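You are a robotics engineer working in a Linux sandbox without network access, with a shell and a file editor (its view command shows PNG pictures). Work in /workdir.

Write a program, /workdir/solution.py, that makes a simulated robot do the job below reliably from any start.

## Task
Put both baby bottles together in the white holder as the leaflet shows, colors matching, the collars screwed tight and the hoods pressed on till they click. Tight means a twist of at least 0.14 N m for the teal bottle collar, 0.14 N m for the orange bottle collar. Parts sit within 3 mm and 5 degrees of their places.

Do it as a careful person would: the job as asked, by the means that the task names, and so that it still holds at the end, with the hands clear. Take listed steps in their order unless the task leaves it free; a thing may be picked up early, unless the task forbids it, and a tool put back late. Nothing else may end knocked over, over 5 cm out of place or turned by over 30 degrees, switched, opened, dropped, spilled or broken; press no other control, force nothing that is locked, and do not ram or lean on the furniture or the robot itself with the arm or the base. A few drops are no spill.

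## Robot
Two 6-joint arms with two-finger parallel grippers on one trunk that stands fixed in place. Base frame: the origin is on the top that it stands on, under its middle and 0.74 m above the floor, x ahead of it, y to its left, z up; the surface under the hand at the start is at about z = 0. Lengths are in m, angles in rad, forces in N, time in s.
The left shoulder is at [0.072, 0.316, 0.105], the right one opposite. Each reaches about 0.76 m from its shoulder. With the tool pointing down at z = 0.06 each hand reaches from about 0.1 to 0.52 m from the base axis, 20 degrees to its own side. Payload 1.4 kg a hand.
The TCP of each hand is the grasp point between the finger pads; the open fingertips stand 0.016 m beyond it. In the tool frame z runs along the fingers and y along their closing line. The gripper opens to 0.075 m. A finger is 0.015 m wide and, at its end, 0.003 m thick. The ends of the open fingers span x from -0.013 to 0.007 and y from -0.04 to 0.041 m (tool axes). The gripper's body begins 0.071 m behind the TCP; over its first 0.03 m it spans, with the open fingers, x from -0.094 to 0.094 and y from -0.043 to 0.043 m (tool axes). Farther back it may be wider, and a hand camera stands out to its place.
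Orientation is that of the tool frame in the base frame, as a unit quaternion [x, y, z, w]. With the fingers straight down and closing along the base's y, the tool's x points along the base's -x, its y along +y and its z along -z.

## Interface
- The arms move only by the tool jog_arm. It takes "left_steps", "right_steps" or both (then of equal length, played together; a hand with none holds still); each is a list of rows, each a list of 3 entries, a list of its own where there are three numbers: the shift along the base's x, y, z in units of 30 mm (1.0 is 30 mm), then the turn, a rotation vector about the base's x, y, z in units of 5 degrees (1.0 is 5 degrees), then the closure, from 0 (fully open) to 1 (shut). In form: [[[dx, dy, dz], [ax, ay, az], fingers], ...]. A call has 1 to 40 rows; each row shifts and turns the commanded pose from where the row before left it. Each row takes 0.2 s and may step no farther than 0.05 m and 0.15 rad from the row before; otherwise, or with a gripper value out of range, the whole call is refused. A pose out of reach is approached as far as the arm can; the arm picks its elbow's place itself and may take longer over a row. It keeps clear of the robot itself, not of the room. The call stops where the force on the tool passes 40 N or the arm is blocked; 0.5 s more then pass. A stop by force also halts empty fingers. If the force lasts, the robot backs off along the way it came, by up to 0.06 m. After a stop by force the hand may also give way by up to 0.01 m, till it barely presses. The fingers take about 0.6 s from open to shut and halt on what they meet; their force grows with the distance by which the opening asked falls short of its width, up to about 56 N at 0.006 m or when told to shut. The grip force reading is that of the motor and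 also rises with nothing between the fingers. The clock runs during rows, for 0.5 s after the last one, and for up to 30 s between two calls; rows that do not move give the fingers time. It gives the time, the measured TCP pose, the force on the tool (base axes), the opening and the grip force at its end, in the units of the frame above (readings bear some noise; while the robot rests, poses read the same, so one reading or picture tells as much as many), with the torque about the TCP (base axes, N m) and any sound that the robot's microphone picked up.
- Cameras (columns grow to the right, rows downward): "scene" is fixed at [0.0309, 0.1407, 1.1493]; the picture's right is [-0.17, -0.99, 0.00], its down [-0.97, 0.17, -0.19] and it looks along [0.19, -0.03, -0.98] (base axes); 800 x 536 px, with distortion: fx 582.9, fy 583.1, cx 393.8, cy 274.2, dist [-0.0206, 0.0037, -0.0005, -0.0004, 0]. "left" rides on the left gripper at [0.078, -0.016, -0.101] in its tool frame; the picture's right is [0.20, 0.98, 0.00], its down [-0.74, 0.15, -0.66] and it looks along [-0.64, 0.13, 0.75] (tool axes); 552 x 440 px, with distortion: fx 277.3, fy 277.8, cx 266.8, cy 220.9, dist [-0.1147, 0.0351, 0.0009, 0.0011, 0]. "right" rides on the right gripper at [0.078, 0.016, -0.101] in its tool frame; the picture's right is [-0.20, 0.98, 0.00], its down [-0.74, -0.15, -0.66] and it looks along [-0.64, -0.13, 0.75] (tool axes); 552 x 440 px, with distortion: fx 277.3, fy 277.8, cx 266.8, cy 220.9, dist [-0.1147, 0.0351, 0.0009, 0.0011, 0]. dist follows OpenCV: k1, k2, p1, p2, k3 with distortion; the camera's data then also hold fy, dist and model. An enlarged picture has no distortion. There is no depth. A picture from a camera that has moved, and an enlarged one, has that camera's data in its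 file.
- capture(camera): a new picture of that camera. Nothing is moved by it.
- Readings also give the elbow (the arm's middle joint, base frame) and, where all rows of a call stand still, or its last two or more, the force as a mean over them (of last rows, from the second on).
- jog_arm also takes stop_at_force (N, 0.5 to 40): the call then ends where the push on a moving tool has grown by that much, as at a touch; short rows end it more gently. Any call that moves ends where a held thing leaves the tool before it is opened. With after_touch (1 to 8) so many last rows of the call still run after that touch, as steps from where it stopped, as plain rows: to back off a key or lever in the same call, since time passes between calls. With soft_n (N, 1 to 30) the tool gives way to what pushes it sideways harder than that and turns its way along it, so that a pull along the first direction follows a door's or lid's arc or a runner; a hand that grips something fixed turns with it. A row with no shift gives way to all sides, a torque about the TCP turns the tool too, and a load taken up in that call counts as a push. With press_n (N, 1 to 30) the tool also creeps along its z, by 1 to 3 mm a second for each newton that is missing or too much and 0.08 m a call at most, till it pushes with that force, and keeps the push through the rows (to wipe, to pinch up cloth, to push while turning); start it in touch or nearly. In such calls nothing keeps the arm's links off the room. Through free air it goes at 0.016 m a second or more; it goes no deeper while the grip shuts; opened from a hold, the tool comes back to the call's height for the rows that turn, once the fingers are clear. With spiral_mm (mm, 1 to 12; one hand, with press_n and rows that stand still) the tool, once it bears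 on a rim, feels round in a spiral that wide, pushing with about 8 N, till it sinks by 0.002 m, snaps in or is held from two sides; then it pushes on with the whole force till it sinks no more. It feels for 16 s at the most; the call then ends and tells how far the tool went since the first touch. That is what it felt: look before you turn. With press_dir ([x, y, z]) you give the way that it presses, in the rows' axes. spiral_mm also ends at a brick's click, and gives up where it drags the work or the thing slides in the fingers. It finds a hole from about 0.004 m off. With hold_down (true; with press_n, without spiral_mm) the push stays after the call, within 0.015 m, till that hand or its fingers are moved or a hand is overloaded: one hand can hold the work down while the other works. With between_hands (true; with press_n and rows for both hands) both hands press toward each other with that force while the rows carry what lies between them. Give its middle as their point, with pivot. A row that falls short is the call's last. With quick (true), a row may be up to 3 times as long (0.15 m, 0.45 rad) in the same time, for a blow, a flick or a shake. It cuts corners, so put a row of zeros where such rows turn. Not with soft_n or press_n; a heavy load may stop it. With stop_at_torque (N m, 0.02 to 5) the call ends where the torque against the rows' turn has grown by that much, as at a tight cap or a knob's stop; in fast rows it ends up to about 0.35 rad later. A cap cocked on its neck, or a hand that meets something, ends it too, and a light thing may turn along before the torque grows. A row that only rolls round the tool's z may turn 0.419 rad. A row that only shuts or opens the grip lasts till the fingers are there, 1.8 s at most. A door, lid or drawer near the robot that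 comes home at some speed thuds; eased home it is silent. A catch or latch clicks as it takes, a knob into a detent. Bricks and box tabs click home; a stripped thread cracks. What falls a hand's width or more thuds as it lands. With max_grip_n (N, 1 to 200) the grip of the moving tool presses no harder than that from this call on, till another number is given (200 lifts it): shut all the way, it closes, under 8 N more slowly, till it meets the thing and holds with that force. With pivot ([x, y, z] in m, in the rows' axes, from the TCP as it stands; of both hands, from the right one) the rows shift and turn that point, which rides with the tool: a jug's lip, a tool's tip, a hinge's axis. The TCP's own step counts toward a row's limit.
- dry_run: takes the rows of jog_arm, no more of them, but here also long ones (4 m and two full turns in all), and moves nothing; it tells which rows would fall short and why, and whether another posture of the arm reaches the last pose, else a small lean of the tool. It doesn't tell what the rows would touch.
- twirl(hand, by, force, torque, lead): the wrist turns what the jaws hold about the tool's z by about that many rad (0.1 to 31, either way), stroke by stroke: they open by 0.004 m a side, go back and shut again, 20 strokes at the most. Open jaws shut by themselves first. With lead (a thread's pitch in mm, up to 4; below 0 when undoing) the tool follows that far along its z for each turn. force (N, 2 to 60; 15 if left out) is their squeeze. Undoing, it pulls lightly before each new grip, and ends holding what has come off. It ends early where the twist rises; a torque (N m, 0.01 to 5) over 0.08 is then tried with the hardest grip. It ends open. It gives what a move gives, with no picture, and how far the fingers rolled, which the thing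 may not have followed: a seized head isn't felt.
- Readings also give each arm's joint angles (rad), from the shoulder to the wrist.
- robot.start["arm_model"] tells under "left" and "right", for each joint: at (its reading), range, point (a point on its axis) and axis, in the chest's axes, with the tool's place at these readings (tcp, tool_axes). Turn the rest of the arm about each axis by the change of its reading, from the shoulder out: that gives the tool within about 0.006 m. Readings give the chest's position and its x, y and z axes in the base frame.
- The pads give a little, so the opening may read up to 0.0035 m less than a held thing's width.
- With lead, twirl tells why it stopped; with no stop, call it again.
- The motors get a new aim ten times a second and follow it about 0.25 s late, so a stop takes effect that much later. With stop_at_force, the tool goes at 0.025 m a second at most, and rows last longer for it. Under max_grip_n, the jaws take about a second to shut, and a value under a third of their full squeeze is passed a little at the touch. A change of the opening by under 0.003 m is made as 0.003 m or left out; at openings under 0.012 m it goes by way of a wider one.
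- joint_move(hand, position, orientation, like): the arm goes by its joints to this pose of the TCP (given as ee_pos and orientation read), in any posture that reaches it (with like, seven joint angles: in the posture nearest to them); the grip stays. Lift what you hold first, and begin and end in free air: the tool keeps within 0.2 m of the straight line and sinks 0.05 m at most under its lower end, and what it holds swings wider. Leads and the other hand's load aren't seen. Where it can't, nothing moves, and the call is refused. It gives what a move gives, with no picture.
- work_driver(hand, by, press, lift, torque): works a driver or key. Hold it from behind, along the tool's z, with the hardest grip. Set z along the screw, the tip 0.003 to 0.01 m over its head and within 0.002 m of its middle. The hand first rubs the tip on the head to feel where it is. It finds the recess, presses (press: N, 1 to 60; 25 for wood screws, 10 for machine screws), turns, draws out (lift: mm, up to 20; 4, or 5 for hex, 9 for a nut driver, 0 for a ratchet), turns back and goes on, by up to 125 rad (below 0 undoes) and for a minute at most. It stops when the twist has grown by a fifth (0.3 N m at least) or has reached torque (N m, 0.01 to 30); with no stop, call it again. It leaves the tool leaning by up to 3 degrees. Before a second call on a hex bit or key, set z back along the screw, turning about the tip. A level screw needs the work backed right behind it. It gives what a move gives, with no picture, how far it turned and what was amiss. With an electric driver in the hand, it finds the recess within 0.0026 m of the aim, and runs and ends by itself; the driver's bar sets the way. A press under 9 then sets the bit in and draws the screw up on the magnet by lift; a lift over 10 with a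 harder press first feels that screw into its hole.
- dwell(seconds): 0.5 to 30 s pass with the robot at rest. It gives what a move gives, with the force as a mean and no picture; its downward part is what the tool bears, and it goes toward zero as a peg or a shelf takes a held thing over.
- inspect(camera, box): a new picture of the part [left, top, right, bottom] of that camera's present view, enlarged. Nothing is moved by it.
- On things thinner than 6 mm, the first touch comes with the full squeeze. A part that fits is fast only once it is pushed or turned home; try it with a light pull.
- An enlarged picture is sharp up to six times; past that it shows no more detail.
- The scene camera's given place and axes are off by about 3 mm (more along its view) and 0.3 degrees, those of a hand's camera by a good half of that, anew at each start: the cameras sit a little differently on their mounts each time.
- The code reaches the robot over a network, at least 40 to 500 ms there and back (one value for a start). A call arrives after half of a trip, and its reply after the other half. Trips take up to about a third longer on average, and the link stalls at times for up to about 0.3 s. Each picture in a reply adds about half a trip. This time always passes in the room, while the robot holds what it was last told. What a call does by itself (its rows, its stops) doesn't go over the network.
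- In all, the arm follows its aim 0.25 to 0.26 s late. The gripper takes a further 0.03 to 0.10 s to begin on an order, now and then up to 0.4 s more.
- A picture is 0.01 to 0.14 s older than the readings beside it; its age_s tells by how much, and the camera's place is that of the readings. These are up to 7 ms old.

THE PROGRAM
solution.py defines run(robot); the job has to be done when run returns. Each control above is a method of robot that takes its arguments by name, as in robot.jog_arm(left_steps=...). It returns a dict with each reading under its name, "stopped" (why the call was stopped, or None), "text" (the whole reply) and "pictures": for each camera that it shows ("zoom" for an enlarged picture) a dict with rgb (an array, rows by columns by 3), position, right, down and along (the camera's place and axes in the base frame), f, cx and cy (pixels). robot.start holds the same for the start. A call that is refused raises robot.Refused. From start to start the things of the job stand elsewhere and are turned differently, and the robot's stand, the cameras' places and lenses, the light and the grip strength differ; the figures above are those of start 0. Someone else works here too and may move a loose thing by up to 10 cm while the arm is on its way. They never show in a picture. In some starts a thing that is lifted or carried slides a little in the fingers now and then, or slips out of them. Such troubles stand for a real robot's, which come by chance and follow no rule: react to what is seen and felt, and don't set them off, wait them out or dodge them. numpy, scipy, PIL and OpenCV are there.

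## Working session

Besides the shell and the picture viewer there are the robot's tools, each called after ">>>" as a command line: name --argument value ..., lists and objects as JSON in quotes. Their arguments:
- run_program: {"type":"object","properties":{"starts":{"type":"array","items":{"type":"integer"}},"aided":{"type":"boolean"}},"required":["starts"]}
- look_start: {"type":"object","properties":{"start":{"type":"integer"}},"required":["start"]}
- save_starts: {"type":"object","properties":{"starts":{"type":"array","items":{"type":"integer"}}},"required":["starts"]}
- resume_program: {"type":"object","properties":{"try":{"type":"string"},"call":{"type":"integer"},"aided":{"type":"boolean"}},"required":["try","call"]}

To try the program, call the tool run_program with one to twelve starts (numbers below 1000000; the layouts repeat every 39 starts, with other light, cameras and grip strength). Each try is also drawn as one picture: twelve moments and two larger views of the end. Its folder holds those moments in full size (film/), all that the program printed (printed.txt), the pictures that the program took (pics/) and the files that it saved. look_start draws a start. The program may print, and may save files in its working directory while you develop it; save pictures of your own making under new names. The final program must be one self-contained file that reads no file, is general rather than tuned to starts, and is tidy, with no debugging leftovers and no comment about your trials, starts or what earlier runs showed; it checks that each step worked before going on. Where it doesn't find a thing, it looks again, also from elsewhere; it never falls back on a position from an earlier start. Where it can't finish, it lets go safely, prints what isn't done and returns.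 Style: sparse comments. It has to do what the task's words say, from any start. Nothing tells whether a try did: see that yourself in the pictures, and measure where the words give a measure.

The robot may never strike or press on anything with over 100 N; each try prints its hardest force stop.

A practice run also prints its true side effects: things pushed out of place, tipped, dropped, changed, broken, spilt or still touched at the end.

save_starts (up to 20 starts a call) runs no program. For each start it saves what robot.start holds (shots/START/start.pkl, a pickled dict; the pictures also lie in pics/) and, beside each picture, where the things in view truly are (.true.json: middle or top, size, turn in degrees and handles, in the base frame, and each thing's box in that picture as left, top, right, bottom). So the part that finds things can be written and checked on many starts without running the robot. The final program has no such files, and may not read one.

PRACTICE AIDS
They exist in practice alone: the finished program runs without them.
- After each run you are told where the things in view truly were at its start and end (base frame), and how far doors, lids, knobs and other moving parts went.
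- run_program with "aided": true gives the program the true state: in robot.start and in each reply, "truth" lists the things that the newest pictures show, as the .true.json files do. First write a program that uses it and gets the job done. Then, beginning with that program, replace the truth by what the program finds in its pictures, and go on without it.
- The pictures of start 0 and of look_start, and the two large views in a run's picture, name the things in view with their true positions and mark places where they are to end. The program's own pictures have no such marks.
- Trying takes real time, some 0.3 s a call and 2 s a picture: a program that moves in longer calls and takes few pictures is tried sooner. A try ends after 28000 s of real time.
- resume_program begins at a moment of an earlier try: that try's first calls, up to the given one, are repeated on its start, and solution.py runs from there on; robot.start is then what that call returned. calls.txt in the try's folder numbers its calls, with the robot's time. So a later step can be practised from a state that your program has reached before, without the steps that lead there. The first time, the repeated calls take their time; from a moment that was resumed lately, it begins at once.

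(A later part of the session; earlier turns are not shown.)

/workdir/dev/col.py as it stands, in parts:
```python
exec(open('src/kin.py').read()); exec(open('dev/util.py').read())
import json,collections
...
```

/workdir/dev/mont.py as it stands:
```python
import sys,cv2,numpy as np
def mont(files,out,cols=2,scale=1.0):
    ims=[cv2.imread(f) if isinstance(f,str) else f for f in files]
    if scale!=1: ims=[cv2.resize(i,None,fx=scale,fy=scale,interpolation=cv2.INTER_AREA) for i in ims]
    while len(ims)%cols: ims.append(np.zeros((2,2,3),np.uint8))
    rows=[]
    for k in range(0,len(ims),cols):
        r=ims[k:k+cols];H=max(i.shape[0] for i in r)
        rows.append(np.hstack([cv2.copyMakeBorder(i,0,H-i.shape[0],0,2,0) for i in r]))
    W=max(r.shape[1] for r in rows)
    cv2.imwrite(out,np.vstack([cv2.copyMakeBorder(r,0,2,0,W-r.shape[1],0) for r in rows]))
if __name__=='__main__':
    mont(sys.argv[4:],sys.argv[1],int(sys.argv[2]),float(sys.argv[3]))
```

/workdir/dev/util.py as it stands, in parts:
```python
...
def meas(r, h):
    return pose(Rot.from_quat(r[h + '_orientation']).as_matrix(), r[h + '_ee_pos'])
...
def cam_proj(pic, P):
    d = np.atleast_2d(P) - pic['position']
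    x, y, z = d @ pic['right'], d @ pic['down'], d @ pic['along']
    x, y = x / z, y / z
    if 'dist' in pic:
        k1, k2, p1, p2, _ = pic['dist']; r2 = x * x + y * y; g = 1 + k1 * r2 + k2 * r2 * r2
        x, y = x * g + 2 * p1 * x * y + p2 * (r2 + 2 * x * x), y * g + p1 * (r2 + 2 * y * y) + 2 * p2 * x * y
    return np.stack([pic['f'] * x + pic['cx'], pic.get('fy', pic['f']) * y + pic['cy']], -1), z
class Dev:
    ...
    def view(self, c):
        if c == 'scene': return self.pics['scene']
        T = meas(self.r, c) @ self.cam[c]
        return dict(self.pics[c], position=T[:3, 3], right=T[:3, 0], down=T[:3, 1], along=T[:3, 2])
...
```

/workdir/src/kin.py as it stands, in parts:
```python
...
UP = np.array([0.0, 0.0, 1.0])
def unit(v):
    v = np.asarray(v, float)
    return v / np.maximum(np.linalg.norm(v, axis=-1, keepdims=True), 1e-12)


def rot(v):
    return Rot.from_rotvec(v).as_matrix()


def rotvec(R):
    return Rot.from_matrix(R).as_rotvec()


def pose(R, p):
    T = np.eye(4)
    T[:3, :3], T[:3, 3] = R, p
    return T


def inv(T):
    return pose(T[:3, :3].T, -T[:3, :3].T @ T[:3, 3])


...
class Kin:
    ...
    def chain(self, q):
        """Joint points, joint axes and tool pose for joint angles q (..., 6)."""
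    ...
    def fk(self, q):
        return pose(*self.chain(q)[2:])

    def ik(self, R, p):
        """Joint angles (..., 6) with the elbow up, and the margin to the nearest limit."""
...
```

View /workdir/v/a.png

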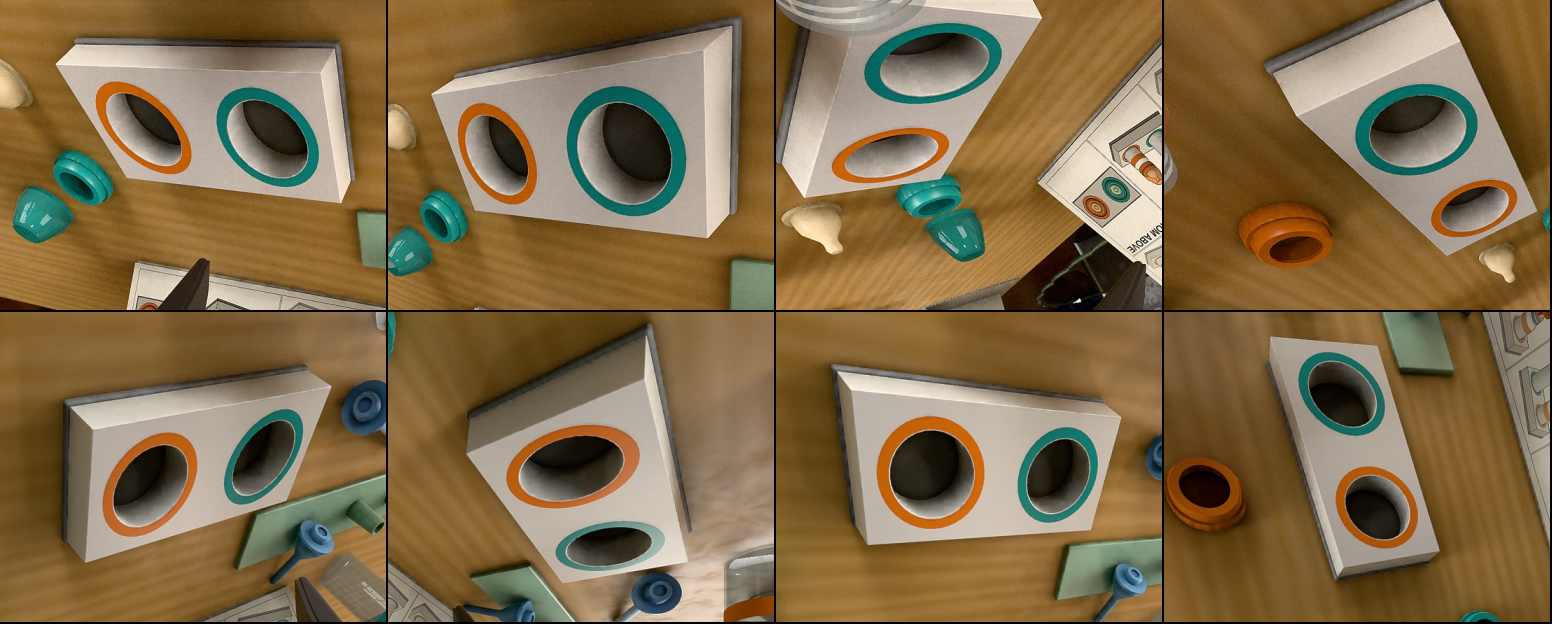

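```bash
cd /workdir; cat > src/vis.py <<'E'


TINT = np.array([[0, 0, 0], [-.75, .45, .45], [.7, 0, -.7], [-.65, 0, .75], [0, .3, .95], [-.4, .2, .9]])
ANY, TEAL, ORANGE, BLUE, WHITE, CREAM = range(6)


def twist(x):
    return pose(rot(x[3:]), x[:3])


def untwist(T):
    return np.r_[T[:3, 3], rotvec(T[:3, :3])]


def carry(T, P):
    return np.asarray(P) @ T[:3, :3].T + T[:3, 3]


class View:
    """An undistorted picture with its camera."""

    def __init__(self, pic):
        self.rgb, self.f, self.c = pic['rgb'], pic['f'], np.array([pic['cx'], pic['cy']])
        self.h, self.w = self.rgb.shape[:2]
        if pic.get('dist') is not None:
            K = lambda fy: np.array([[self.f, 0, self.c[0]], [0, fy, self.c[1]], [0, 0, 1]])
            self.rgb = cv2.undistort(self.rgb, K(pic['fy']), np.asarray(pic['dist'], float), None, K(self.f))
        u, _, vt = np.linalg.svd(np.stack([pic['right'], pic['down'], pic['along']], 1))
        self.T = pose(u @ vt, pic['position'])
        self.blurs = {}

    def logs(self, sigma):
        if sigma not in self.blurs:
            self.blurs[sigma] = np.log(cv2.GaussianBlur(self.rgb.astype(np.float32), (0, 0), sigma) + 12)
        return self.blurs[sigma]

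    def pixel(self, C):
        return self.f * C[..., :2] / np.maximum(C[..., 2:], 1e-3) + self.c

    def project(self, P):
        return self.pixel(carry(inv(self.T), P))

    def inside(self, uv, edge=2):
        return (uv[..., 0] > edge) & (uv[..., 0] < self.w - 1 - edge) & (uv[..., 1] > edge) & (uv[..., 1] < self.h - 1 - edge)

    def at_height(self, uv, z):
        d = np.concatenate([(np.asarray(uv, float) - self.c) / self.f, np.ones(np.shape(uv)[:-1] + (1,))], -1) @ self.T[:3, :3].T
        return self.T[:3, 3] + d * ((z - self.T[2, 3]) / d[..., 2:])


def sample(image, uv):
    uv = uv.astype(np.float32)
    return cv2.remap(image, uv[..., 0], uv[..., 1], cv2.INTER_LINEAR, borderMode=cv2.BORDER_REPLICATE)


def circle_edge(r, z, tint, sign=1, n=48, centre=(0, 0)):
    """Edge samples: point, tangent, direction away from the tinted side, tint."""
    a = (np.arange(n) + 0.5) * 2 * np.pi / n
    out = np.stack([np.cos(a), np.sin(a), 0 * a], 1)
    return np.c_[r * out + [centre[0], centre[1], z], np.cross(UP, out), sign * out, np.full(n, tint)]


def line_edge(a, b, out, tint, n):
    a, b = np.asarray(a, float), np.asarray(b, float)
    t = ((np.arange(n) + 0.5) / n)[:, None]
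    return np.c_[a + (b - a) * t, np.tile(np.r_[unit(b - a), out, tint], (n, 1))]


class Holder:
    HALF, TOP, HOLE, RING, BORE = (0.1, 0.048), 0.032, 0.052, 0.038, 0.030

    def edges(self, eye):
        (a, b), z = self.HALF, self.TOP
        E = []
        for x, tint in ((-self.HOLE, TEAL), (self.HOLE, ORANGE)):
            E += [circle_edge(self.RING, z, tint, 1, 48, (x, 0)), circle_edge(self.BORE, z, tint, -1, 32, (x, 0))]
        for s in (-1, 1):
            if s * eye[1] < b:
                E.append(line_edge([-a, s * b, z], [a, s * b, z], [0, s, 0], WHITE, 40))
            if s * eye[0] < a:
                E.append(line_edge([s * a, -b, z], [s * a, b, z], [s, 0, 0], WHITE, 20))
        return np.vstack(E)


def image_edges(view, E, T):
    """Pixel, outward normal and camera point of edge samples E of a body at T in the camera frame."""
    C = carry(T, E[:, :3])
    uv = view.pixel(C)
    t = unit(view.pixel(C + 1e-4 * E[:, 3:6] @ T[:3, :3].T) - uv)
    n = np.stack([t[:, 1], -t[:, 0]], 1)
    away = view.pixel(C + 1e-4 * E[:, 6:9] @ T[:3, :3].T) - uv
    return uv, n * np.where(np.sum(n * away, 1) < 0, -1, 1)[:, None], C


def responses(view, uv, n, tint, step, half):
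    """Edge strength along each normal at offsets -half..half steps."""
    sigma = 0.8 if step < 1.5 else 2 ** round(np.log2(step * 0.6))
    s = np.arange(-half - 1, half + 2) * step
    t = np.stack([-n[:, 1], n[:, 0]], 1) * 1.5 * step
    line = uv[:, None] + n[:, None] * s[None, :, None]
    col = sum(sample(view.logs(sigma), line + k * t[:, None]) for k in (-1, 0, 1)) / 3
    d = col[:, :-2] - col[:, 2:]
    signed = np.einsum('nkc,nc->nk', d, TINT[tint])
    r = np.where((tint == ANY)[:, None], 0.7 * np.linalg.norm(d, axis=2), signed)
    return r * view.inside(line[:, 1:-1])


def find_edges(view, uv, n, tint, step, half):
    """Offset in pixels of the likeliest edge on each normal, and its weight."""
    r = responses(view, uv, n, tint, step, half)
    k = np.arange(-half, half + 1)
    peak = np.zeros_like(r, bool)
    peak[:, 1:-1] = (r[:, 1:-1] >= r[:, :-2]) & (r[:, 1:-1] > r[:, 2:])
    strength = np.clip(r, 0, None) ** 2
    strength = strength / (strength + 0.12 ** 2)
    i = np.clip(np.argmax(peak * strength * np.exp(-(k / half) ** 2), 1), 1, 2 * half - 1)
    rows = np.arange(len(r))
    lo, mid, hi = r[rows, i - 1], r[rows, i], r[rows, i + 1]
    shift = np.clip(0.5 * (lo - hi) / np.minimum(lo - 2 * mid + hi, -1e-6), -0.5, 0.5)
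    return (k[i] + shift) * step, peak[rows, i] * strength[rows, i]


def edge_jacobian(view, C, n, T):
    """Change of the normal offsets with a small twist of the body in its own frame."""
    g = np.c_[n, -np.sum(n * C[:, :2], 1) / C[:, 2]] * (view.f / C[:, 2:]) @ T[:3, :3]
    return np.c_[g, np.cross(carry(inv(T), C), g)]
E
cat > dev/cal1.py <<'E'
exec(open('src/kin.py').read()); exec(open('src/vis.py').read()); exec(open('dev/util.py').read())
import sys; sys.path.insert(0,'dev'); from mont import mont
def coarse(v,sh,T,rad):
    E=sh.edges(inv(T)[:3,3]); uv,n,C=image_edges(v,E,T); tint=E[:,9].astype(int)
    L=v.logs(4); gx=cv2.Sobel(L,-1,1,0); gy=cv2.Sobel(L,-1,0,1)
    g=np.arange(-rad,rad+1,5.); D=np.stack(np.meshgrid(g,g),-1).reshape(-1,2)
    P=uv[None]+D[:,None]
    r=-(np.einsum('dnc,nc->dn',sample(gx,P),TINT[tint])*n[:,0]+np.einsum('dnc,nc->dn',sample(gy,P),TINT[tint])*n[:,1])
    d=D[np.argmax(np.clip(r,0,.4).sum(1))]
    a=unit(np.r_[(uv.mean(0)-v.c)/v.f,1]); b=unit(np.r_[(uv.mean(0)+d-v.c)/v.f,1])
    return pose(rot(np.cross(a,b)),[0,0,0])@T
def fit(v,sh,T):
    for step in (4,4,4,2,2,1,1,1):
        E=sh.edges(inv(T)[:3,3]); uv,n,C=image_edges(v,E,T)
        d,w=find_edges(v,uv,n,E[:,9].astype(int),step,5); J=edge_jacobian(v,C,n,T); x=np.zeros(6)
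        for k in range(6):
            ww=w/(1+((d-J@x)/(step*(2 if k<2 else .7)))**2)**2
            x=np.linalg.solve(J.T@(J*ww[:,None])+np.eye(6)*1,J.T@(ww*d))
        T=T@twist(x)
    return T,E,uv+n*d[:,None],n,ww
if __name__=='__main__':
  from scipy.optimize import least_squares
  sh=Holder()
  for rnd in range(2):
    obs=[];ims=[]
    for run,(x,y,a) in (('007_start29',(.295,0,-90)),('007_start38',(.285,.016,-89))):
      H=pose(rot([0,0,np.radians(a)]),[x,y,0])
      for e in pickle.load(open(f'runs/{run}/log.pkl','rb')):
        v=View(e['pic']); T=coarse(v,sh,inv(v.T)@H,90); T,E,m,n,w=fit(v,sh,T)
        obs.append(dict(run=run,cam=e['cam'],v=v,T=T,m=m,n=n,w=w,eye=inv(T)[:3,3],H=H,r=e['r'],q0=e.get('q0')))
        im=v.rgb[:,:,::-1].copy()
        for p in image_edges(v,E,T)[0]: cv2.circle(im,tuple(np.round(p).astype(int)),2,(255,0,255),-1)
        ims.append(im)
    def setp(p): Holder.HALF=(p[0],p[1]);Holder.HOLE,Holder.RING,Holder.BORE=p[2:5]
    def res(p):
        setp(np.r_[0.1,p]);R=[]
        for o in obs:
            E=sh.edges(o['eye'])
            if len(E)!=len(o['m']): continue
            uv,n,C=image_edges(o['v'],E,o['T']); d=np.sum((o['m']-uv)*n,1); J=edge_jacobian(o['v'],C,n,o['T']); s=np.sqrt(o['w'])
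            R.append(s*(d-J@np.linalg.lstsq(J*s[:,None],d*s,rcond=None)[0]))
        return np.concatenate(R)
    s=least_squares(res,[.048,.052,.038,.03],diff_step=1e-4); print(s.x,np.std(s.fun)); setp(np.r_[.1,s.x])
  print(np.round([o['w'].mean() for o in obs],2))
  mont(ims[1:9],'v/a.png',4,.7)
  pickle.dump([dict({k:o[k] for k in('run','cam','T','H','r','q0')},Tc=o['v'].T,w=o['w'].mean()) for o in obs],open('dev/cal1.pkl','wb'))
E
python3 dev/cal1.py
```

```text
[0.04763926 0.05210589 0.03750979 0.03001276] 0.1685186177864268
[0.04750809 0.05217105 0.03728957 0.03014767] 0.1785494220724877
[0.43 0.6  0.62 0.61 0.49 0.53 0.59 0.6  0.57 0.62 0.59 0.58 0.56 0.54
 0.58 0.56 0.54 0.6  0.61 0.62 0.57 0.59 0.59 0.58 0.64 0.62 0.55 0.58
 0.54 0.58 0.62 0.59 0.54 0.59 0.57 0.56 0.54 0.58 0.55 0.36 0.57 0.48
 0.6  0.56 0.63 0.57 0.56 0.6  0.55 0.61 0.54 0.48 0.63 0.56 0.57 0.56
 0.56 0.5  0.57 0.6  0.57 0.48 0.52 0.46 0.44 0.46 0.46 0.45 0.45 0.44
 0.41 0.47 0.47 0.46 0.44 0.47 0.45 0.44 0.47 0.46 0.45 0.45 0.45 0.43
 0.45 0.45 0.46 0.46 0.44 0.46 0.43 0.45 0.44 0.49 0.45 0.46 0.42 0.46
 0.45 0.46 0.47 0.42 0.44 0.46 0.47 0.42 0.43 0.44 0.45 0.49 0.43 0.43
 0.47 0.43 0.41 0.46 0.44 0.45 0.45 0.47 0.44 0.45 0.47 0.52]
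```

```bash
cd /workdir; python3 - <<'E'
import re
s=open('src/vis.py').read()
s=s.replace('''    def logs(self, sigma):
        if sigma not in self.blurs:
            self.blurs[sigma] = np.log(cv2.GaussianBlur(self.rgb.astype(np.float32), (0, 0), sigma) + 12)
        return self.blurs[sigma]
''','''    def soft(self, sigma):
        if sigma not in self.blurs:
            self.blurs[sigma] = cv2.GaussianBlur(self.rgb.astype(np.float32), (0, 0), sigma) + 12
        return self.blurs[sigma]

    def logs(self, sigma):
        return np.log(self.soft(sigma))
''')
s=s.replace('''    s = np.arange(-half - 1, half + 2) * step''','''    s = np.arange(-half - 4, half + 5) * step''')
s=s.replace('''sample(view.logs(sigma), line''','''sample(view.soft(sigma), line''')
s=s.replace('''    d = col[:, :-2] - col[:, 2:]
''','''    d = 2 * (col[:, 3:-5] - col[:, 5:-3]) / (col[:, :-8] + col[:, 8:])
''')
s=s.replace("view.inside(line[:, 1:-1])","view.inside(line[:, 4:-4])")
open('src/vis.py','w').write(s)
E
sed -i 's/for rnd in range(2)/for rnd in range(3)/' dev/cal1.py; python3 dev/cal1.py | head -5
```

```text
[0.04775529 0.05222115 0.03786289 0.03040316] 0.14261037725437847
[0.04775364 0.05228133 0.03785152 0.03055101] 0.15703756419258477
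[0.04777009 0.0523017  0.03784882 0.03062033] 0.16197943966815037
[0.82 0.84 0.85 0.79 0.82 0.83 0.84 0.84 0.86 0.85 0.85 0.84 0.86 0.86
 0.84 0.83 0.86 0.83 0.83 0.79 0.85 0.85 0.82 0.76 0.85 0.82 0.87 0.87
```

View /workdir/v/a.png

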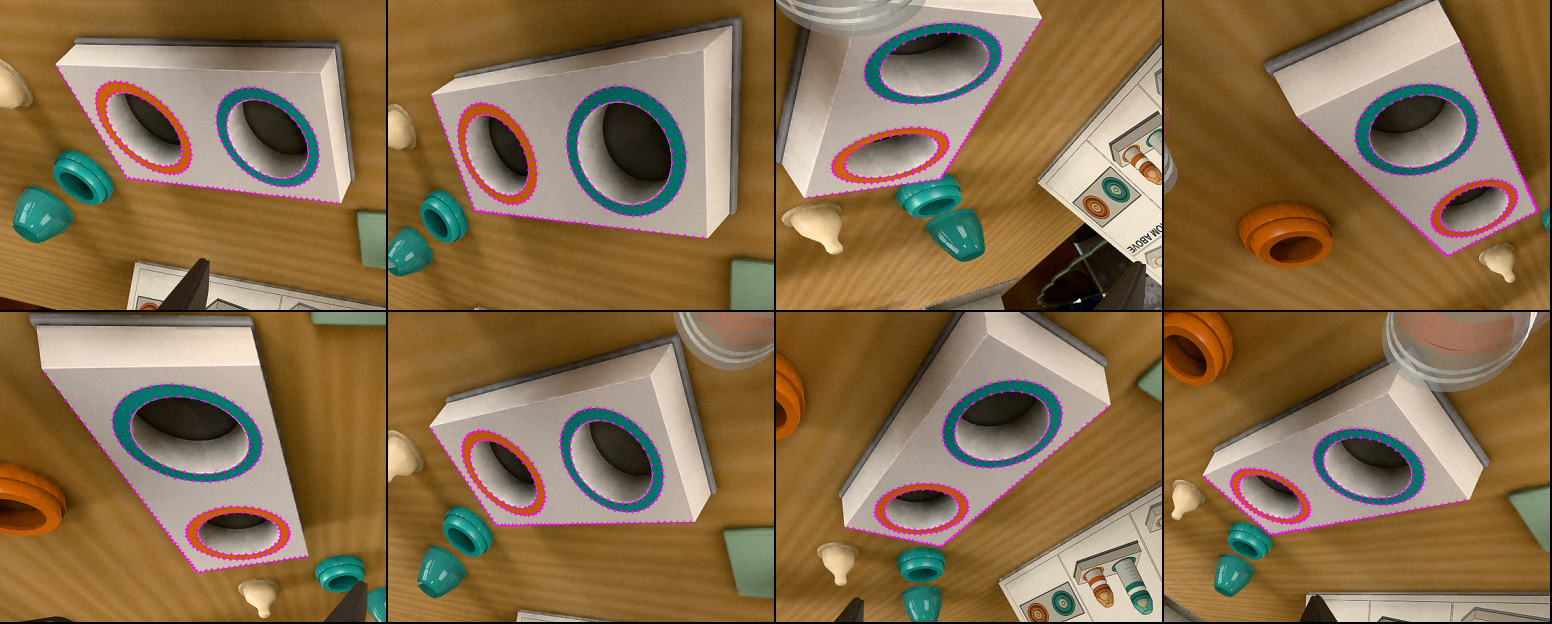

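```bash
cd /workdir; sed -i 's/(0.1, 0.048), 0.032, 0.052, 0.038, 0.030/(0.0996, 0.0476), 0.032, 0.052, 0.0377, 0.0305/' src/vis.py; sed -i 's/for rnd in range(3)/for rnd in range(1)/' dev/cal1.py; python3 dev/cal1.py | head -1; cat > dev/cal2.py <<'E'
exec(open('src/kin.py').read()); exec(open('src/vis.py').read()); exec(open('dev/util.py').read())
from scipy.optimize import least_squares
np.set_printoptions(precision=2,suppress=True,linewidth=200)
O=pickle.load(open('dev/cal1.pkl','rb'))
U=np.r_[[1000]*3,[57.3]*3]
for run in ('007_start29','007_start38'):
  for o in O:
    if o['run']==run and o['cam']=='scene':
        Hm=o['Tc']@o['T']; print('scene holder err',(Hm[:3,3]-o['H'][:3,3])*1000,np.degrees(rotvec(Hm[:3,:3]@o['H'][:3,:3].T)))
  for h in ('left','right'):
    k=Kin(h); D=[]
    for o in O:
      if o['run']==run and o['cam']==h:
        M=meas(o['r'],h); X=inv(M)@o['Tc']; Tt=o['H']@inv(o['T'])@inv(X)
        q=k.ik(M[:3,:3],M[:3,3])[0]; qt=k.ik(Tt[:3,:3],Tt[:3,3])[0]
        D.append(np.r_[q,np.degrees(qt-q),(Tt[:3,3]-M[:3,3])*1000,np.degrees(rotvec(Tt[:3,:3]@M[:3,:3].T)),np.sign(q-o['q0'])])
    D=np.array(D); print(run,h,'\n mean',D.mean(0)[6:18],'\n std ',D.std(0)[6:18])
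    if run=='007_start29' and h=='left': print(D[:16])
E
python3 dev/cal2.py
```

```text
[0.04778853 0.05226985 0.03784551 0.03065502] 0.16457422663577168
scene holder err [-5.66  4.17  7.66] [-0.19 -0.27  0.01]
scene holder err [-5.65  4.18  7.64] [-0.17 -0.28  0.01]
007_start29 left 
 mean [ 6.46 -2.02  0.31 -1.07  6.41  5.22 -3.56 -3.2   5.21 -0.04 -3.11  1.  ] 
 std  [6.57 1.54 1.16 3.34 5.71 5.22 3.02 5.72 4.29 1.62 0.91 1.16]
[[  0.45  -0.44   1.82   1.34   1.36   0.2    3.44  -1.88   0.37  -1.91   3.71   3.18   0.34  -4.2    4.23   0.47  -3.46   0.97   1.     1.     1.     1.    -1.     1.  ]
 [  0.27  -0.16   1.79   1.24   0.77  -0.15   1.89  -2.63   1.49  -3.16   2.76   2.46  -1.48  -2.99   0.04   1.3   -3.06   0.61  -1.     1.    -1.    -1.    -1.    -1.  ]
 [  1.14  -1.17   2.18   1.23   2.19  -0.32  24.13   4.25  -3.36  13.66  21.39  24.58   3.59   2.22  11.15  -2.91  -3.54   2.72   1.    -1.     1.    -1.     1.    -1.  ]
 [ -0.26  -0.29   1.74   1.28   0.6   -1.9    7.3   -3.02   2.28  -1.54   4.9    3.61 -14.44 -25.92  -7.56   3.35   1.29  -3.29  -1.     1.    -1.     1.    -1.    -1.  ]
 [  0.21  -0.09   1.58   1.14   1.08  -1.29   1.58  -3.13   2.63  -3.03   2.68   1.88  -3.67  -1.25   5.48   0.78  -2.93   1.25   1.     1.    -1.    -1.     1.     1.  ]
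 [  0.06  -0.47   1.78   1.48   0.86  -0.41   1.56  -2.52   0.5   -1.98   2.49   2.02  -1.66   0.74   2.06   1.54  -2.82   0.81  -1.    -1.     1.     1.    -1.     1.  ]
 [  0.99  -0.68   2.07   1.07   1.66  -0.25   7.07  -0.74   0.05  -1.33   6.88   5.02  -5.51  -8.76   6.99  -1.35  -3.19   1.15   1.    -1.     1.    -1.     1.     1.  ]
 [  0.26  -0.54   1.96   1.45   0.77  -0.66   2.87  -3.25   0.94  -3.35   3.11   4.09  -1.68  -1.13   0.59   1.16  -3.26   0.89  -1.     1.    -1.     1.    -1.    -1.  ]
 [  0.19  -0.59   1.82   1.36   0.67  -0.05   2.65  -2.76   0.53  -3.07   3.44   3.44  -2.75  -1.27   2.17   1.03  -2.95   1.11  -1.    -1.    -1.    -1.    -1.     1.  ]
 [  0.55  -0.67   2.11   0.99   1.36  -0.53   4.68  -2.32   0.57  -1.72   5.3    3.61  -2.78  -3.96   7.32  -0.29  -3.24   1.51   1.    -1.     1.    -1.     1.    -1.  ]
 [  0.65  -0.69   1.84   1.27   1.73  -0.38   7.89  -1.66  -0.24  -0.44   7.29   5.67  -5.58  -5.07   9.77  -1.19  -3.69   1.13   1.    -1.    -1.     1.     1.     1.  ]
 [ -0.02  -0.5    1.91   1.45   1.01  -0.83   1.09  -2.81   0.76  -1.52   2.12   1.46  -1.8    2.14   2.58   1.65  -2.81   0.77  -1.     1.     1.     1.    -1.    -1.  ]
 [ -0.13  -0.14   1.84   1.48   0.62  -0.29   0.54  -2.44   1.24  -1.92   1.85   0.61  -3.39   1.08  -2.74   2.17  -2.37  -0.21  -1.     1.    -1.     1.    -1.     1.  ]
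 [  0.47  -0.86   1.67   1.35   1.74  -0.84  30.37  -0.    -2.7    6.75  27.48  21.65  -7.61   5.46   9.01  -3.5   -3.08   3.39   1.    -1.    -1.    -1.     1.    -1.  ]
 [  0.06  -0.34   1.7    1.47   1.33  -0.26   2.02  -2.28   0.75  -1.69   2.33   1.65  -0.45  -1.17   3.6    1.43  -2.98   0.28  -1.     1.     1.     1.    -1.     1.  ]
 [  0.64  -0.68   1.97   1.32   1.28  -1.03   6.53  -2.3    0.6   -2.6    5.73   5.72  -2.96  -4.86   6.12  -0.47  -3.41   1.25   1.    -1.     1.    -1.    -1.    -1.  ]]
007_start29 right 
 mean [ 1.97 -1.23  0.94  0.14  2.43  1.73 -3.72 -1.44 -3.07 -0.77 -0.56 -0.67] 
 std  [2.76 0.57 0.47 1.19 1.92 2.31 1.18 1.04 1.56 0.43 0.56 0.19]
scene holder err [-4.6   4.48 -1.53] [ 0.1  -0.19  0.05]
scene holder err [-4.6   4.48 -1.53] [ 0.1  -0.2   0.05]
007_start38 left 
 mean [-19.63  -0.75   0.81   4.06  -2.09   8.58  -7.07   2.33   0.47  -1.68   1.11   2.7 ] 
 std  [71.93  4.    1.15 15.13  6.77 26.78  2.03  2.38  1.77  1.07  0.93  0.75]
007_start38 right 
 mean [  3.04   1.12   0.73  -0.13   5.59   1.23   4.39  -3.7  -11.17  -4.3    0.43  -0.94] 
 std  [3.51 1.28 1.05 1.93 2.67 3.13 4.15 3.29 3.32 0.85 1.48 0.87]
```

```bash
cd /workdir; cat > dev/cal3.py <<'E'
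exec(open('src/kin.py').read()); exec(open('src/vis.py').read()); exec(open('dev/util.py').read())
from scipy.optimize import least_squares
np.set_printoptions(precision=2,suppress=True,linewidth=200)
O=pickle.load(open('dev/cal1.pkl','rb'))
U=np.r_[[1000]*3,[57.3]*3]
def torque(k,q):
    P,A,R,p=k.chain(q)
    ms=[(1.2,(P[1]+P[2])/2,1),(1.0,(P[2]+P[3])/2,2),(0.45,(P[3]+P[4])/2,3),(0.4,P[4]+0.01*R[:,2],4),(0.6,p+R@[-.04,0,-.085],5)]
    return np.array([sum(m*9.81*np.dot(A[i],np.cross(c-P[i],-UP)) for m,c,j in ms if j>=i) for i in range(6)])
for name,use in (('off',(1,0,0,0,0)),('off+mount',(1,1,0,0,0)),('+flex',(1,1,1,0,0)),('+flex+dir',(1,1,1,1,0)),('+flex+sgn',(1,1,1,0,1))):
 print('==',name)
 for run in ('007_start29','007_start38'):
  for h in ('left','right'):
    k=Kin(h); D=[]
    for o in O:
      if o['run']==run and o['cam']==h and o['w']>.6:
        M=meas(o['r'],h); q=k.ik(M[:3,:3],M[:3,3])[0]; D.append((q,inv(M)@o['Tc'],o['H'],o['T'],torque(k,q),np.sign(q-o['q0'])))
    def res(x,full=False):
        R=[]
        for q,X,H,T,tau,dr in D:
            dq=x[:6]+use[2]*x[12:18]*tau+use[3]*x[18:24]*dr+use[4]*x[18:24]*np.tanh(tau/0.05)
            Tp=k.fk(q+dq)@twist(x[6:12]*use[1])
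            Tt=H@twist(np.r_[x[24:26],0,0,0,x[26]])@inv(T)@inv(X)
            R.append(untwist(inv(Tp)@Tt)*U)
        if full: return np.array(R)
        return np.r_[(np.array(R)*[1,1,1,5,5,5]).ravel(),x[:6]*10,x[6:12]*100,x[12:24]*10,x[24:26]*2000,x[26]*200]
    s=least_squares(res,np.zeros(27),loss='soft_l1'); R=res(s.x,True)
    print(run,h,len(D),'rms',np.sqrt((R**2).mean(0)),'off',np.degrees(s.x[:6]),'mount',s.x[6:12]*U,*(['\n     flex',np.degrees(s.x[12:18]),'bl',np.degrees(s.x[18:24])] if use[2] else []))
E
python3 dev/cal3.py
```

```text
== off
007_start29 left 30 rms [3.58 3.69 4.2  1.05 0.5  0.73] off [ 1.41 -0.5  -0.25 -2.51  2.26  0.72] mount [ 0. -0.  0. -0.  0.  0.]
007_start29 right 25 rms [1.33 1.46 1.   0.2  0.41 0.22] off [ 0.68 -0.7   0.72 -0.21  1.35  0.06] mount [-0.  0. -0.  0. -0. -0.]
007_start38 left 30 rms [1.86 2.18 1.24 0.5  0.59 0.58] off [ 0.   -0.52  0.19 -0.31 -0.14  3.67] mount [ 0. -0.  0. -0.  0.  0.]
007_start38 right 24 rms [1.24 1.98 0.83 0.32 0.44 0.17] off [ 0.07  0.39  0.86  1.75  3.97 -1.15] mount [ 0. -0.  0.  0.  0. -0.]
== off+mount
007_start29 left 30 rms [3.64 3.54 4.18 1.04 0.44 0.73] off [ 1.29 -0.38 -0.12 -2.54  2.27  0.7 ] mount [-0.62 -1.62 -0.81 -0.19 -0.28 -0.  ]
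007_start29 right 25 rms [0.81 0.6  0.83 0.22 0.34 0.21] off [ 0.55 -0.41  0.75 -0.4   1.32  0.18] mount [ 1.6   2.24 -1.86  0.23 -0.22 -0.  ]
007_start38 left 30 rms [1.18 1.56 0.96 0.43 0.47 0.57] off [ 0.36  0.07 -0.2  -0.22 -0.05  3.9 ] mount [ 5.12 -0.61 -3.02 -0.32 -0.56 -0.03]
007_start38 right 24 rms [1.08 1.44 1.   0.3  0.43 0.18] off [ 0.02  0.37  0.54  2.17  3.74 -1.16] mount [-1.81  1.8   2.68  0.31 -0.05 -0.02]
== +flex
007_start29 left 30 rms [3.56 3.41 3.99 0.99 0.34 0.7 ] off [ 1.55 -0.89 -0.43 -2.64  2.41  0.62] mount [-0.74 -1.6  -2.42 -0.17 -0.23 -0.  ] 
     flex [-0.    0.15  0.16  0.   -1.11  2.97] bl [ 0.  0.  0. -0. -0. -0.]
007_start29 right 25 rms [0.63 0.45 0.61 0.18 0.18 0.19] off [ 0.57 -0.58  0.1  -0.61  1.37  0.28] mount [ 1.51  2.44 -1.94  0.22 -0.25 -0.  ] 
     flex [0.   0.2  0.14 0.35 0.05 2.78] bl [ 0.  0. -0.  0. -0. -0.]
007_start38 left 30 rms [1.36 1.62 0.86 0.38 0.38 0.44] off [ 0.19 -0.13  1.86 -0.09 -0.17  3.72] mount [ 5.04 -0.81 -3.83 -0.34 -0.49 -0.03] 
     flex [ 0.    0.13 -0.38 -0.39  0.08  2.69] bl [-0. -0. -0. -0. -0.  0.]
007_start38 right 24 rms [1.18 0.98 0.58 0.24 0.28 0.12] off [ 0.1  -0.05 -0.34  1.87  3.75 -1.07] mount [-1.41  1.6   3.1   0.24  0.02 -0.01] 
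     flex [0.   0.19 0.16 0.78 0.81 1.63] bl [-0. -0.  0.  0. -0. -0.]
== +flex+dir
007_start29 left 30 rms [3.57 3.46 4.   0.99 0.34 0.7 ] off [ 1.56 -0.89 -0.31 -2.63  2.41  0.64] mount [-0.7  -1.63 -2.37 -0.17 -0.22 -0.  ] 
     flex [ 0.    0.14  0.13 -0.01 -1.03  3.35] bl [0.03 0.02 0.04 0.01 0.03 0.  ]
007_start29 right 25 rms [0.6  0.46 0.59 0.17 0.18 0.18] off [ 0.59 -0.58  0.27 -0.65  1.36  0.3 ] mount [ 1.54  2.4  -2.02  0.24 -0.23 -0.  ] 
     flex [-0.    0.15  0.11  0.37  0.06  0.16] bl [-0.02  0.08 -0.   -0.01  0.01 -0.06]
007_start38 left 30 rms [1.34 1.64 0.92 0.36 0.35 0.39] off [ 0.18 -0.1   2.82  0.   -0.21  3.67] mount [ 4.97 -0.81 -3.9  -0.35 -0.46 -0.03] 
     flex [-0.    0.14 -0.58 -0.61  0.07  2.94] bl [-0.01  0.02  0.04 -0.13 -0.01  0.  ]
007_start38 right 24 rms [1.23 0.94 0.57 0.23 0.28 0.12] off [ 0.05 -0.04 -0.47  1.91  3.78 -1.13] mount [-1.59  1.95  3.12  0.2  -0.01 -0.02] 
     flex [-0.    0.2   0.19  0.73  0.68  3.1 ] bl [-0.02 -0.05 -0.02  0.06 -0.04  0.02]
== +flex+sgn
007_start29 left 30 rms [3.62 3.4  3.97 0.98 0.31 0.7 ] off [ 1.46 -0.76 -0.2  -2.58  2.37  0.56] mount [-0.54 -1.76 -2.03 -0.22 -0.27 -0.  ] 
     flex [-0.    0.05  0.12  0.02 -0.59  0.05] bl [-0.    0.26 -0.2   0.06 -0.15  0.41]
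007_start29 right 25 rms [0.62 0.4  0.58 0.17 0.18 0.18] off [ 0.59 -0.56  0.15 -0.3   1.4   0.31] mount [ 1.4   2.47 -2.    0.22 -0.31 -0.  ] 
     flex [-0.    0.13  0.1   0.37 -0.58 -0.03] bl [-0.    0.13  0.15 -0.3   0.15  0.3 ]
007_start38 left 30 rms [1.32 1.99 0.89 0.3  0.38 0.32] off [ 0.31 -0.25  0.45  1.   -0.05  3.85] mount [ 4.69 -1.07 -4.32 -0.3  -0.45 -0.03] 
     flex [ 0.    0.08 -0.13  0.21 -0.04 -0.05] bl [ 0.    0.16  0.45 -1.68 -0.02  0.08]
007_start38 right 24 rms [1.18 0.91 0.59 0.2  0.27 0.11] off [ 0.12 -0.13 -0.12  1.74  3.76 -1.05] mount [-1.48  1.45  2.56  0.21 -0.02 -0.01] 
     flex [0.   0.18 0.17 0.63 0.29 0.09] bl [-0.    0.06 -0.12  0.24  0.13  0.19]
```

```bash
cd /workdir; cat > dev/cal4.py <<'E'
exec(open('dev/cal3.py').read().split('for name,use')[0])
def test(name,use,verbose=False):
 print('==',name)
 for run in ('007_start29','007_start38'):
  for h in ('left','right'):
    k=Kin(h); D=[]
    for o in O:
      if o['run']==run and o['cam']==h and o['w']>.6:
        M=meas(o['r'],h); q=k.ik(M[:3,:3],M[:3,3])[0]; D.append((q,inv(M)@o['Tc'],o['H'],o['T'],torque(k,q),np.sign(q-o['q0'])))
    qm=np.mean([d[0] for d in D],0)
    def res(x,full=False):
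        R=[]
        for q,X,H,T,tau,dr in D:
            dq=x[:6]+x[12:18]*tau+use[0]*x[18:24]*(q-qm)+use[1]*x[27:33]*(q-qm)**2+use[4]*x[40:46]*np.tanh(tau/0.03)
            Tp=pose(np.eye(3),k.base)@twist(x[33:39]*use[2])@pose(np.eye(3),-k.base)@k.fk(q+dq)@twist(x[6:12])
            T=T.copy(); T[:3,3]*=1+x[39]*use[3]
            Tt=H@twist(np.r_[x[24:26],0,0,0,x[26]])@inv(T)@inv(X)
            R.append(untwist(inv(Tp)@Tt)*U)
        if full: return np.array(R)
        return np.r_[(np.array(R)*[1,1,1,5,5,5]).ravel(),x[:6]*10,x[6:12]*100,x[12:24]*20,x[24:26]*2000,x[26]*200,x[27:]*20]
    s=least_squares(res,np.zeros(46),loss='soft_l1'); R=res(s.x,True); x=s.x
    print(run,h,'med',np.median(np.abs(R),0),'off',np.degrees(x[:6]),'mount',x[6:12]*U,'\n    flex',np.degrees(x[12:18]),*(['gain',np.degrees(x[18:24])]*use[0]+['sq',np.degrees(x[27:33])]*use[1]+['base',x[33:39]*U]*use[2]+['scale%',x[39]*100]*use[3]+['play',np.degrees(x[40:46])]*use[4]))
    if verbose and h=='left':
        for d,r in zip(D,R):
            if np.abs(r[:3]).max()>2.2: print(d[0],d[4],r)
test('flex',(0,0,0,0,0),True)
test('gain',(1,0,0,0,0))
test('base',(0,0,1,1,0))
test('all',(1,1,1,1,1))
E
python3 dev/cal4.py
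```

```text
== flex
007_start29 left med [0.4  0.69 0.74 0.14 0.18 0.19] off [ 1.56 -0.9  -0.44 -2.66  2.41  0.62] mount [-0.75 -1.59 -2.43 -0.17 -0.22 -0.  ] 
    flex [-0.    0.15  0.17  0.01 -1.1   1.06]
[ 1.14 -1.17  2.18  1.23  2.19 -0.32] [ 0.   -2.92  4.36  1.02 -0.19  0.01] [ 2.21 10.    6.39 -1.12  0.5   0.13]
[-0.26 -0.29  1.74  1.28  0.6  -1.9 ] [0.   2.71 4.99 0.49 0.38 0.01] [-17.93 -12.44  20.28   4.96  -1.26   0.28]
[ 0.99 -0.68  2.07  1.07  1.66 -0.25] [ 0.    0.34  5.28  0.86 -0.04  0.01] [-0.46 -2.77  1.28  0.03  0.45  0.53]
[ 0.47 -0.86  1.67  1.35  1.74 -0.84] [ 0.   -2.23  3.76  1.16 -0.06  0.02] [ 5.39  1.6   1.33  0.12  0.3  -2.99]
[ 0.74 -1.03  2.12  1.16  1.91 -0.45] [ 0.   -2.08  4.68  1.06 -0.12  0.01] [-0.74  2.69  0.77 -0.37 -0.65 -0.31]
[ 0.2  -0.54  2.02  1.24  1.11 -0.68] [ 0.    1.06  5.11  0.55  0.2  -0.  ] [-3.   -7.03  2.51  1.39  0.21  2.08]
[ 1.28 -0.17  1.72  1.31  2.1   0.74] [ 0.    3.72  5.02  0.35 -0.24  0.  ] [ 2.98 -1.71  0.65 -0.16 -0.    0.43]
[ 1.1  -0.96  2.24  0.96  1.31  0.2 ] [ 0.   -1.25  5.23  1.08  0.09 -0.01] [ 0.71 -2.71  0.89 -0.05  0.02  0.32]
007_start29 right med [0.38 0.28 0.42 0.14 0.1  0.12] off [ 0.58 -0.59  0.1  -0.64  1.37  0.29] mount [ 1.51  2.42 -1.96  0.23 -0.24 -0.  ] 
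    flex [0.   0.2  0.15 0.38 0.04 0.98]
007_start38 left med [0.58 0.62 0.4  0.11 0.24 0.16] off [ 0.19 -0.14  1.84 -0.1  -0.17  3.72] mount [ 5.03 -0.81 -3.85 -0.34 -0.48 -0.03] 
    flex [-0.    0.13 -0.38 -0.39  0.08  0.98]
[ 1.2  -1.16  2.17  1.27  2.25 -0.27] [ 0.   -2.93  4.31  0.97 -0.21  0.01] [-1.28  3.66  2.01 -0.1  -0.68  0.25]
[ 0.2  -0.51  1.7   1.4   1.13 -1.61] [0.   0.76 4.63 0.73 0.17 0.01] [ 0.7  -2.15  2.76 -0.07  0.16 -0.43]
[ 0.24 -0.86  2.14  1.05  1.4  -0.7 ] [ 0.   -0.82  5.17  1.01  0.05  0.01] [-2.94 -5.77  0.19  1.5  -0.79  1.3 ]
[ 0.76 -0.73  1.94  1.01  1.18  0.47] [ 0.   -0.18  5.06  1.07  0.13 -0.01] [ 3.08 -0.16  0.1  -0.05  0.25  0.33]
[ 0.96 -0.87  2.11  1.13  1.51  0.2 ] [ 0.   -1.03  5.02  0.97  0.03 -0.  ] [ 2.31 -0.37  0.19 -0.12  0.15  0.19]
[ 2.74 -0.76  2.04  2.68  2.43  1.41] [ 0.   -2.2   3.25 -0.91 -0.26  0.02] [-4.03  0.18 -0.31 -1.21  1.09  1.69]
007_start38 right med [0.53 0.51 0.44 0.1  0.2  0.09] off [ 0.11 -0.05 -0.33  1.86  3.75 -1.07] mount [-1.41  1.59  3.09  0.24  0.03 -0.01] 
    flex [-0.    0.19  0.17  0.79  0.8   0.65]
== gain
007_start29 left med [0.37 0.92 0.89 0.2  0.16 0.15] off [ 1.67 -0.94 -1.57 -2.79  1.59  0.61] mount [-0.59 -1.57 -2.84 -0.17 -0.2  -0.  ] 
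    flex [-0.   -0.03  0.43  0.21  5.01  0.58] gain [ 0.17  1.13 -0.2   0.48  2.69 -0.06]
007_start29 right med [0.44 0.37 0.39 0.13 0.09 0.1 ] off [ 0.57 -0.63  1.03 -0.51  1.3   0.28] mount [ 1.52  2.31 -1.92  0.25 -0.21 -0.  ] 
    flex [-0.    0.34 -0.04  0.21  0.32 -0.05] gain [ 0.23 -0.74  0.14 -0.29  0.23 -0.13]
007_start38 left med [0.45 0.89 0.58 0.14 0.23 0.17] off [ 0.23 -0.21  0.01 -0.57 -0.13  3.81] mount [ 4.84 -1.   -4.15 -0.35 -0.41 -0.03] 
    flex [ 0.   -0.39  0.05  0.23 -0.01 -0.68] gain [ 0.09  3.73  0.28  0.92  0.04 -0.18]
007_start38 right med [0.41 0.52 0.42 0.1  0.16 0.07] off [ 0.16 -0.14 -1.5   1.8   3.99 -1.01] mount [-1.66  1.62  2.97  0.2  -0.02 -0.01] 
    flex [ 0.    0.06  0.42  0.94 -0.82  0.01] gain [ 0.11  0.82 -0.22  0.33 -0.66 -0.07]
== base
007_start29 left med [0.23 0.62 0.53 0.11 0.17 0.11] off [ 0.6  -0.13 -0.86 -2.4   2.3   0.81] mount [-1.23 -1.64  0.3  -0.11 -0.07 -0.  ] 
    flex [ 0.    0.15  0.16  0.07 -0.01  0.85] base [-9.12 -1.69 -0.96 -0.35 -0.8  -0.15] scale% -0.11140913334425045
007_start29 right med [0.21 0.2  0.37 0.03 0.07 0.11] off [ 0.38 -0.08 -1.11  0.4   1.3   0.55] mount [ 1.39  2.52 -2.12 -0.03 -0.05 -0.  ] 
    flex [-0.    0.19  0.24  0.14  1.03  0.66] base [ 2.48  1.76 -4.24  0.16 -0.95  0.1 ] scale% -0.07371437130218265
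007_start38 left med [0.41 0.52 0.33 0.1  0.09 0.08] off [ 0.22  0.87 -0.4   0.63 -0.39  4.34] mount [ 3.92 -0.94 -1.36 -0.02 -0.22 -0.03] 
    flex [ 0.    0.13 -0.12 -0.34  1.15  1.3 ] base [ 0.2   3.73 -4.   -0.08 -1.43 -0.06] scale% 0.05110034536230847
007_start38 right med [0.27 0.14 0.35 0.08 0.14 0.06] off [ 0.54  0.04 -0.61  2.7   3.6  -0.54] mount [-1.44  1.2   1.24 -0.04  0.15 -0.01] 
    flex [-0.    0.18  0.13  0.47  1.21  1.36] base [ 9.74  4.66 -3.8  -0.23 -0.74  0.13] scale% 0.0337676969945624
== all
007_start29 left med [0.25 0.52 0.51 0.1  0.11 0.14] off [ 0.27 -0.25 -0.94 -2.27  1.12  0.64] mount [-2.66 -1.37 -0.28 -0.1  -0.02 -0.  ] 
    flex [-0.   -0.08  0.31 -0.22  5.21  0.01] gain [-0.53  0.72 -0.93 -0.71  2.37 -0.05] sq [ 1.23 -0.74  0.61 -0.62  1.11  0.  ] base [-6.55 -5.74 -4.75 -0.35 -0.9  -0.07] scale% -1.4337480093139974 play [-0.    0.2  -0.23  0.08  0.24 -0.03]
007_start29 right med [0.15 0.22 0.29 0.04 0.05 0.06] off [ 0.4  -0.11 -0.52  0.2   1.49  0.58] mount [ 1.41  2.56 -1.89 -0.05 -0.08 -0.  ] 
    flex [ 0.    0.05  0.17  0.21 -0.22  0.  ] gain [-0.02  0.75  0.02 -0.09 -0.4  -0.09] sq [ 0.18 -0.59 -0.   -0.02  0.03  0.05] base [ 2.39  1.57 -3.57  0.15 -0.92  0.1 ] scale% -0.09052192520979363 play [-0.    0.1  -0.13  0.05  0.05  0.01]
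007_start38 left med [0.29 0.31 0.41 0.04 0.06 0.08] off [ 0.16  0.57  1.2   0.37 -0.47  4.36] mount [ 5.13 -1.18 -0.82 -0.01 -0.17 -0.03] 
    flex [ 0.    0.03 -0.21  0.7   2.35 -0.02] gain [-0.09  1.26  0.47  0.17  0.4  -0.1 ] sq [ 0.19 -1.03 -0.25 -0.57 -0.41 -0.04] base [-1.8   6.13  4.31 -0.04 -1.45 -0.04] scale% 0.8370222491172754 play [ 0.    0.15  0.3  -1.51 -0.1   0.04]
007_start38 right med [0.35 0.21 0.36 0.04 0.08 0.05] off [ 0.63  0.29 -0.29  2.1   3.97 -0.52] mount [-0.9   1.51  1.65 -0.08  0.04 -0.01] 
    flex [0.   0.16 0.13 0.78 0.62 0.03] gain [ 0.04  1.3   0.43  0.62 -0.54  0.07] sq [ 0.02 -1.77  0.08  0.9  -0.86  0.08] base [ 8.8   3.27 -0.53 -0.07 -0.79  0.16] scale% 0.6228430268079543 play [-0.   -0.13 -0.07  0.2  -0.06  0.24]
```

```bash
cd /workdir
cat > dev/g2.py <<'E'
exec(open('src/kin.py').read()); exec(open('src/vis.py').read()); exec(open('dev/util.py').read())
import sys,json; sys.path.insert(0,'dev'); from mont import mont
np.set_printoptions(precision=3,suppress=True,linewidth=200)
ims=[]
for s in range(39):
    d=pickle.load(open(f'shots/{s}/start.pkl','rb'))
    if s<6:
      for h in('left','right'):
        v=View(d['pictures'][h]); X=inv(meas(d,h))@v.T; print(s,h,X[:3,3],X[:3,2],v.f,v.rgb.shape,d['pictures'][h]['dist'][:2])
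      print(d['chest position'],Kin('left').chain(np.delete(d['arm_model']['left']['at'],2))[3]-d['arm_model']['left']['tcp'],d['pictures']['scene']['f'])
    if s not in (14,35,22,3): continue
    v=View(d['pictures']['scene']); im=v.rgb[:,:,::-1].copy()
    def L(P,c=(0,255,0)): cv2.polylines(im,[v.project(np.array(P,float)).round().astype(int)],False,c,1)
    L([[0,0,0],[0,0,.7]])
    for z in np.arange(0,.71,.1): L(circle_edge(.025 if z else .055,z,0)[:,:3])
    for y in(.3,-.3): L([[.024,y-.1,.02],[.096,y-.1,.02],[.096,y+.1,.02],[.024,y+.1,.02],[.024,y-.1,.02]])
    for o in json.load(open(f'shots/{s}/pics/000_scene.true.json'))['things']:
        if o['name'] in('leaflet','drying stand'):
            T=pose(rot([0,0,np.radians(o['yaw'])]),o['centre']); a,b,c=np.array(o['size'])/2
            if o['name']=='leaflet': L(carry(T,[[-a,-b,-c],[a,-b,-c],[a,b,c],[-a,b,c],[-a,-b,-c]]),(255,0,255))
            else: L(carry(T,[[-a,-b,-c+.006],[a,-b,-c+.006],[a,b,-c+.006],[-a,b,-c+.006],[-a,-b,-c+.006]]),(255,0,255))
    ims.append(im)
mont(ims,'v/a.png',2)
E
python3 dev/g2.py
```

```text
0 left [ 0.077 -0.017 -0.1  ] [-0.643  0.133  0.754] 277.3 (440, 552, 3) [-0.115  0.035]
0 right [ 0.078  0.016 -0.102] [-0.642 -0.134  0.755] 277.3 (440, 552, 3) [-0.115  0.035]
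[-0.0001, -0.0001, 0.1049] [ 0.    -0.     0.105] 582.9
1 left [ 0.078 -0.015 -0.1  ] [-0.643  0.133  0.754] 277.3 (440, 552, 3) [-0.115  0.035]
1 right [ 0.078  0.016 -0.101] [-0.643 -0.133  0.754] 277.3 (440, 552, 3) [-0.115  0.035]
[-0.0001, 0.0, 0.1049] [ 0.    -0.     0.105] 638.2
2 left [ 0.079 -0.015 -0.1  ] [-0.643  0.134  0.754] 277.3 (440, 552, 3) [-0.115  0.035]
2 right [ 0.077  0.016 -0.102] [-0.641 -0.133  0.756] 277.3 (440, 552, 3) [-0.115  0.035]
[-0.0, 0.0001, 0.1051] [-0.    -0.     0.105] 694.1
3 left [ 0.077 -0.017 -0.101] [-0.641  0.135  0.755] 277.3 (440, 552, 3) [-0.115  0.035]
3 right [ 0.077  0.016 -0.102] [-0.641 -0.133  0.756] 277.3 (440, 552, 3) [-0.115  0.035]
[0.0, -0.0, 0.1049] [-0.    -0.     0.105] 699.8
4 left [ 0.077 -0.016 -0.1  ] [-0.642  0.134  0.755] 277.3 (440, 552, 3) [-0.115  0.035]
4 right [ 0.078  0.016 -0.102] [-0.644 -0.133  0.753] 277.3 (440, 552, 3) [-0.115  0.035]
[0.0, 0.0001, 0.1048] [ 0.    -0.     0.105] 712.2
5 left [ 0.078 -0.015 -0.1  ] [-0.643  0.133  0.754] 277.3 (440, 552, 3) [-0.115  0.035]
5 right [ 0.078  0.016 -0.102] [-0.642 -0.134  0.755] 277.3 (440, 552, 3) [-0.115  0.035]
[0.0001, 0.0001, 0.105] [-0.    -0.     0.105] 578.6
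```

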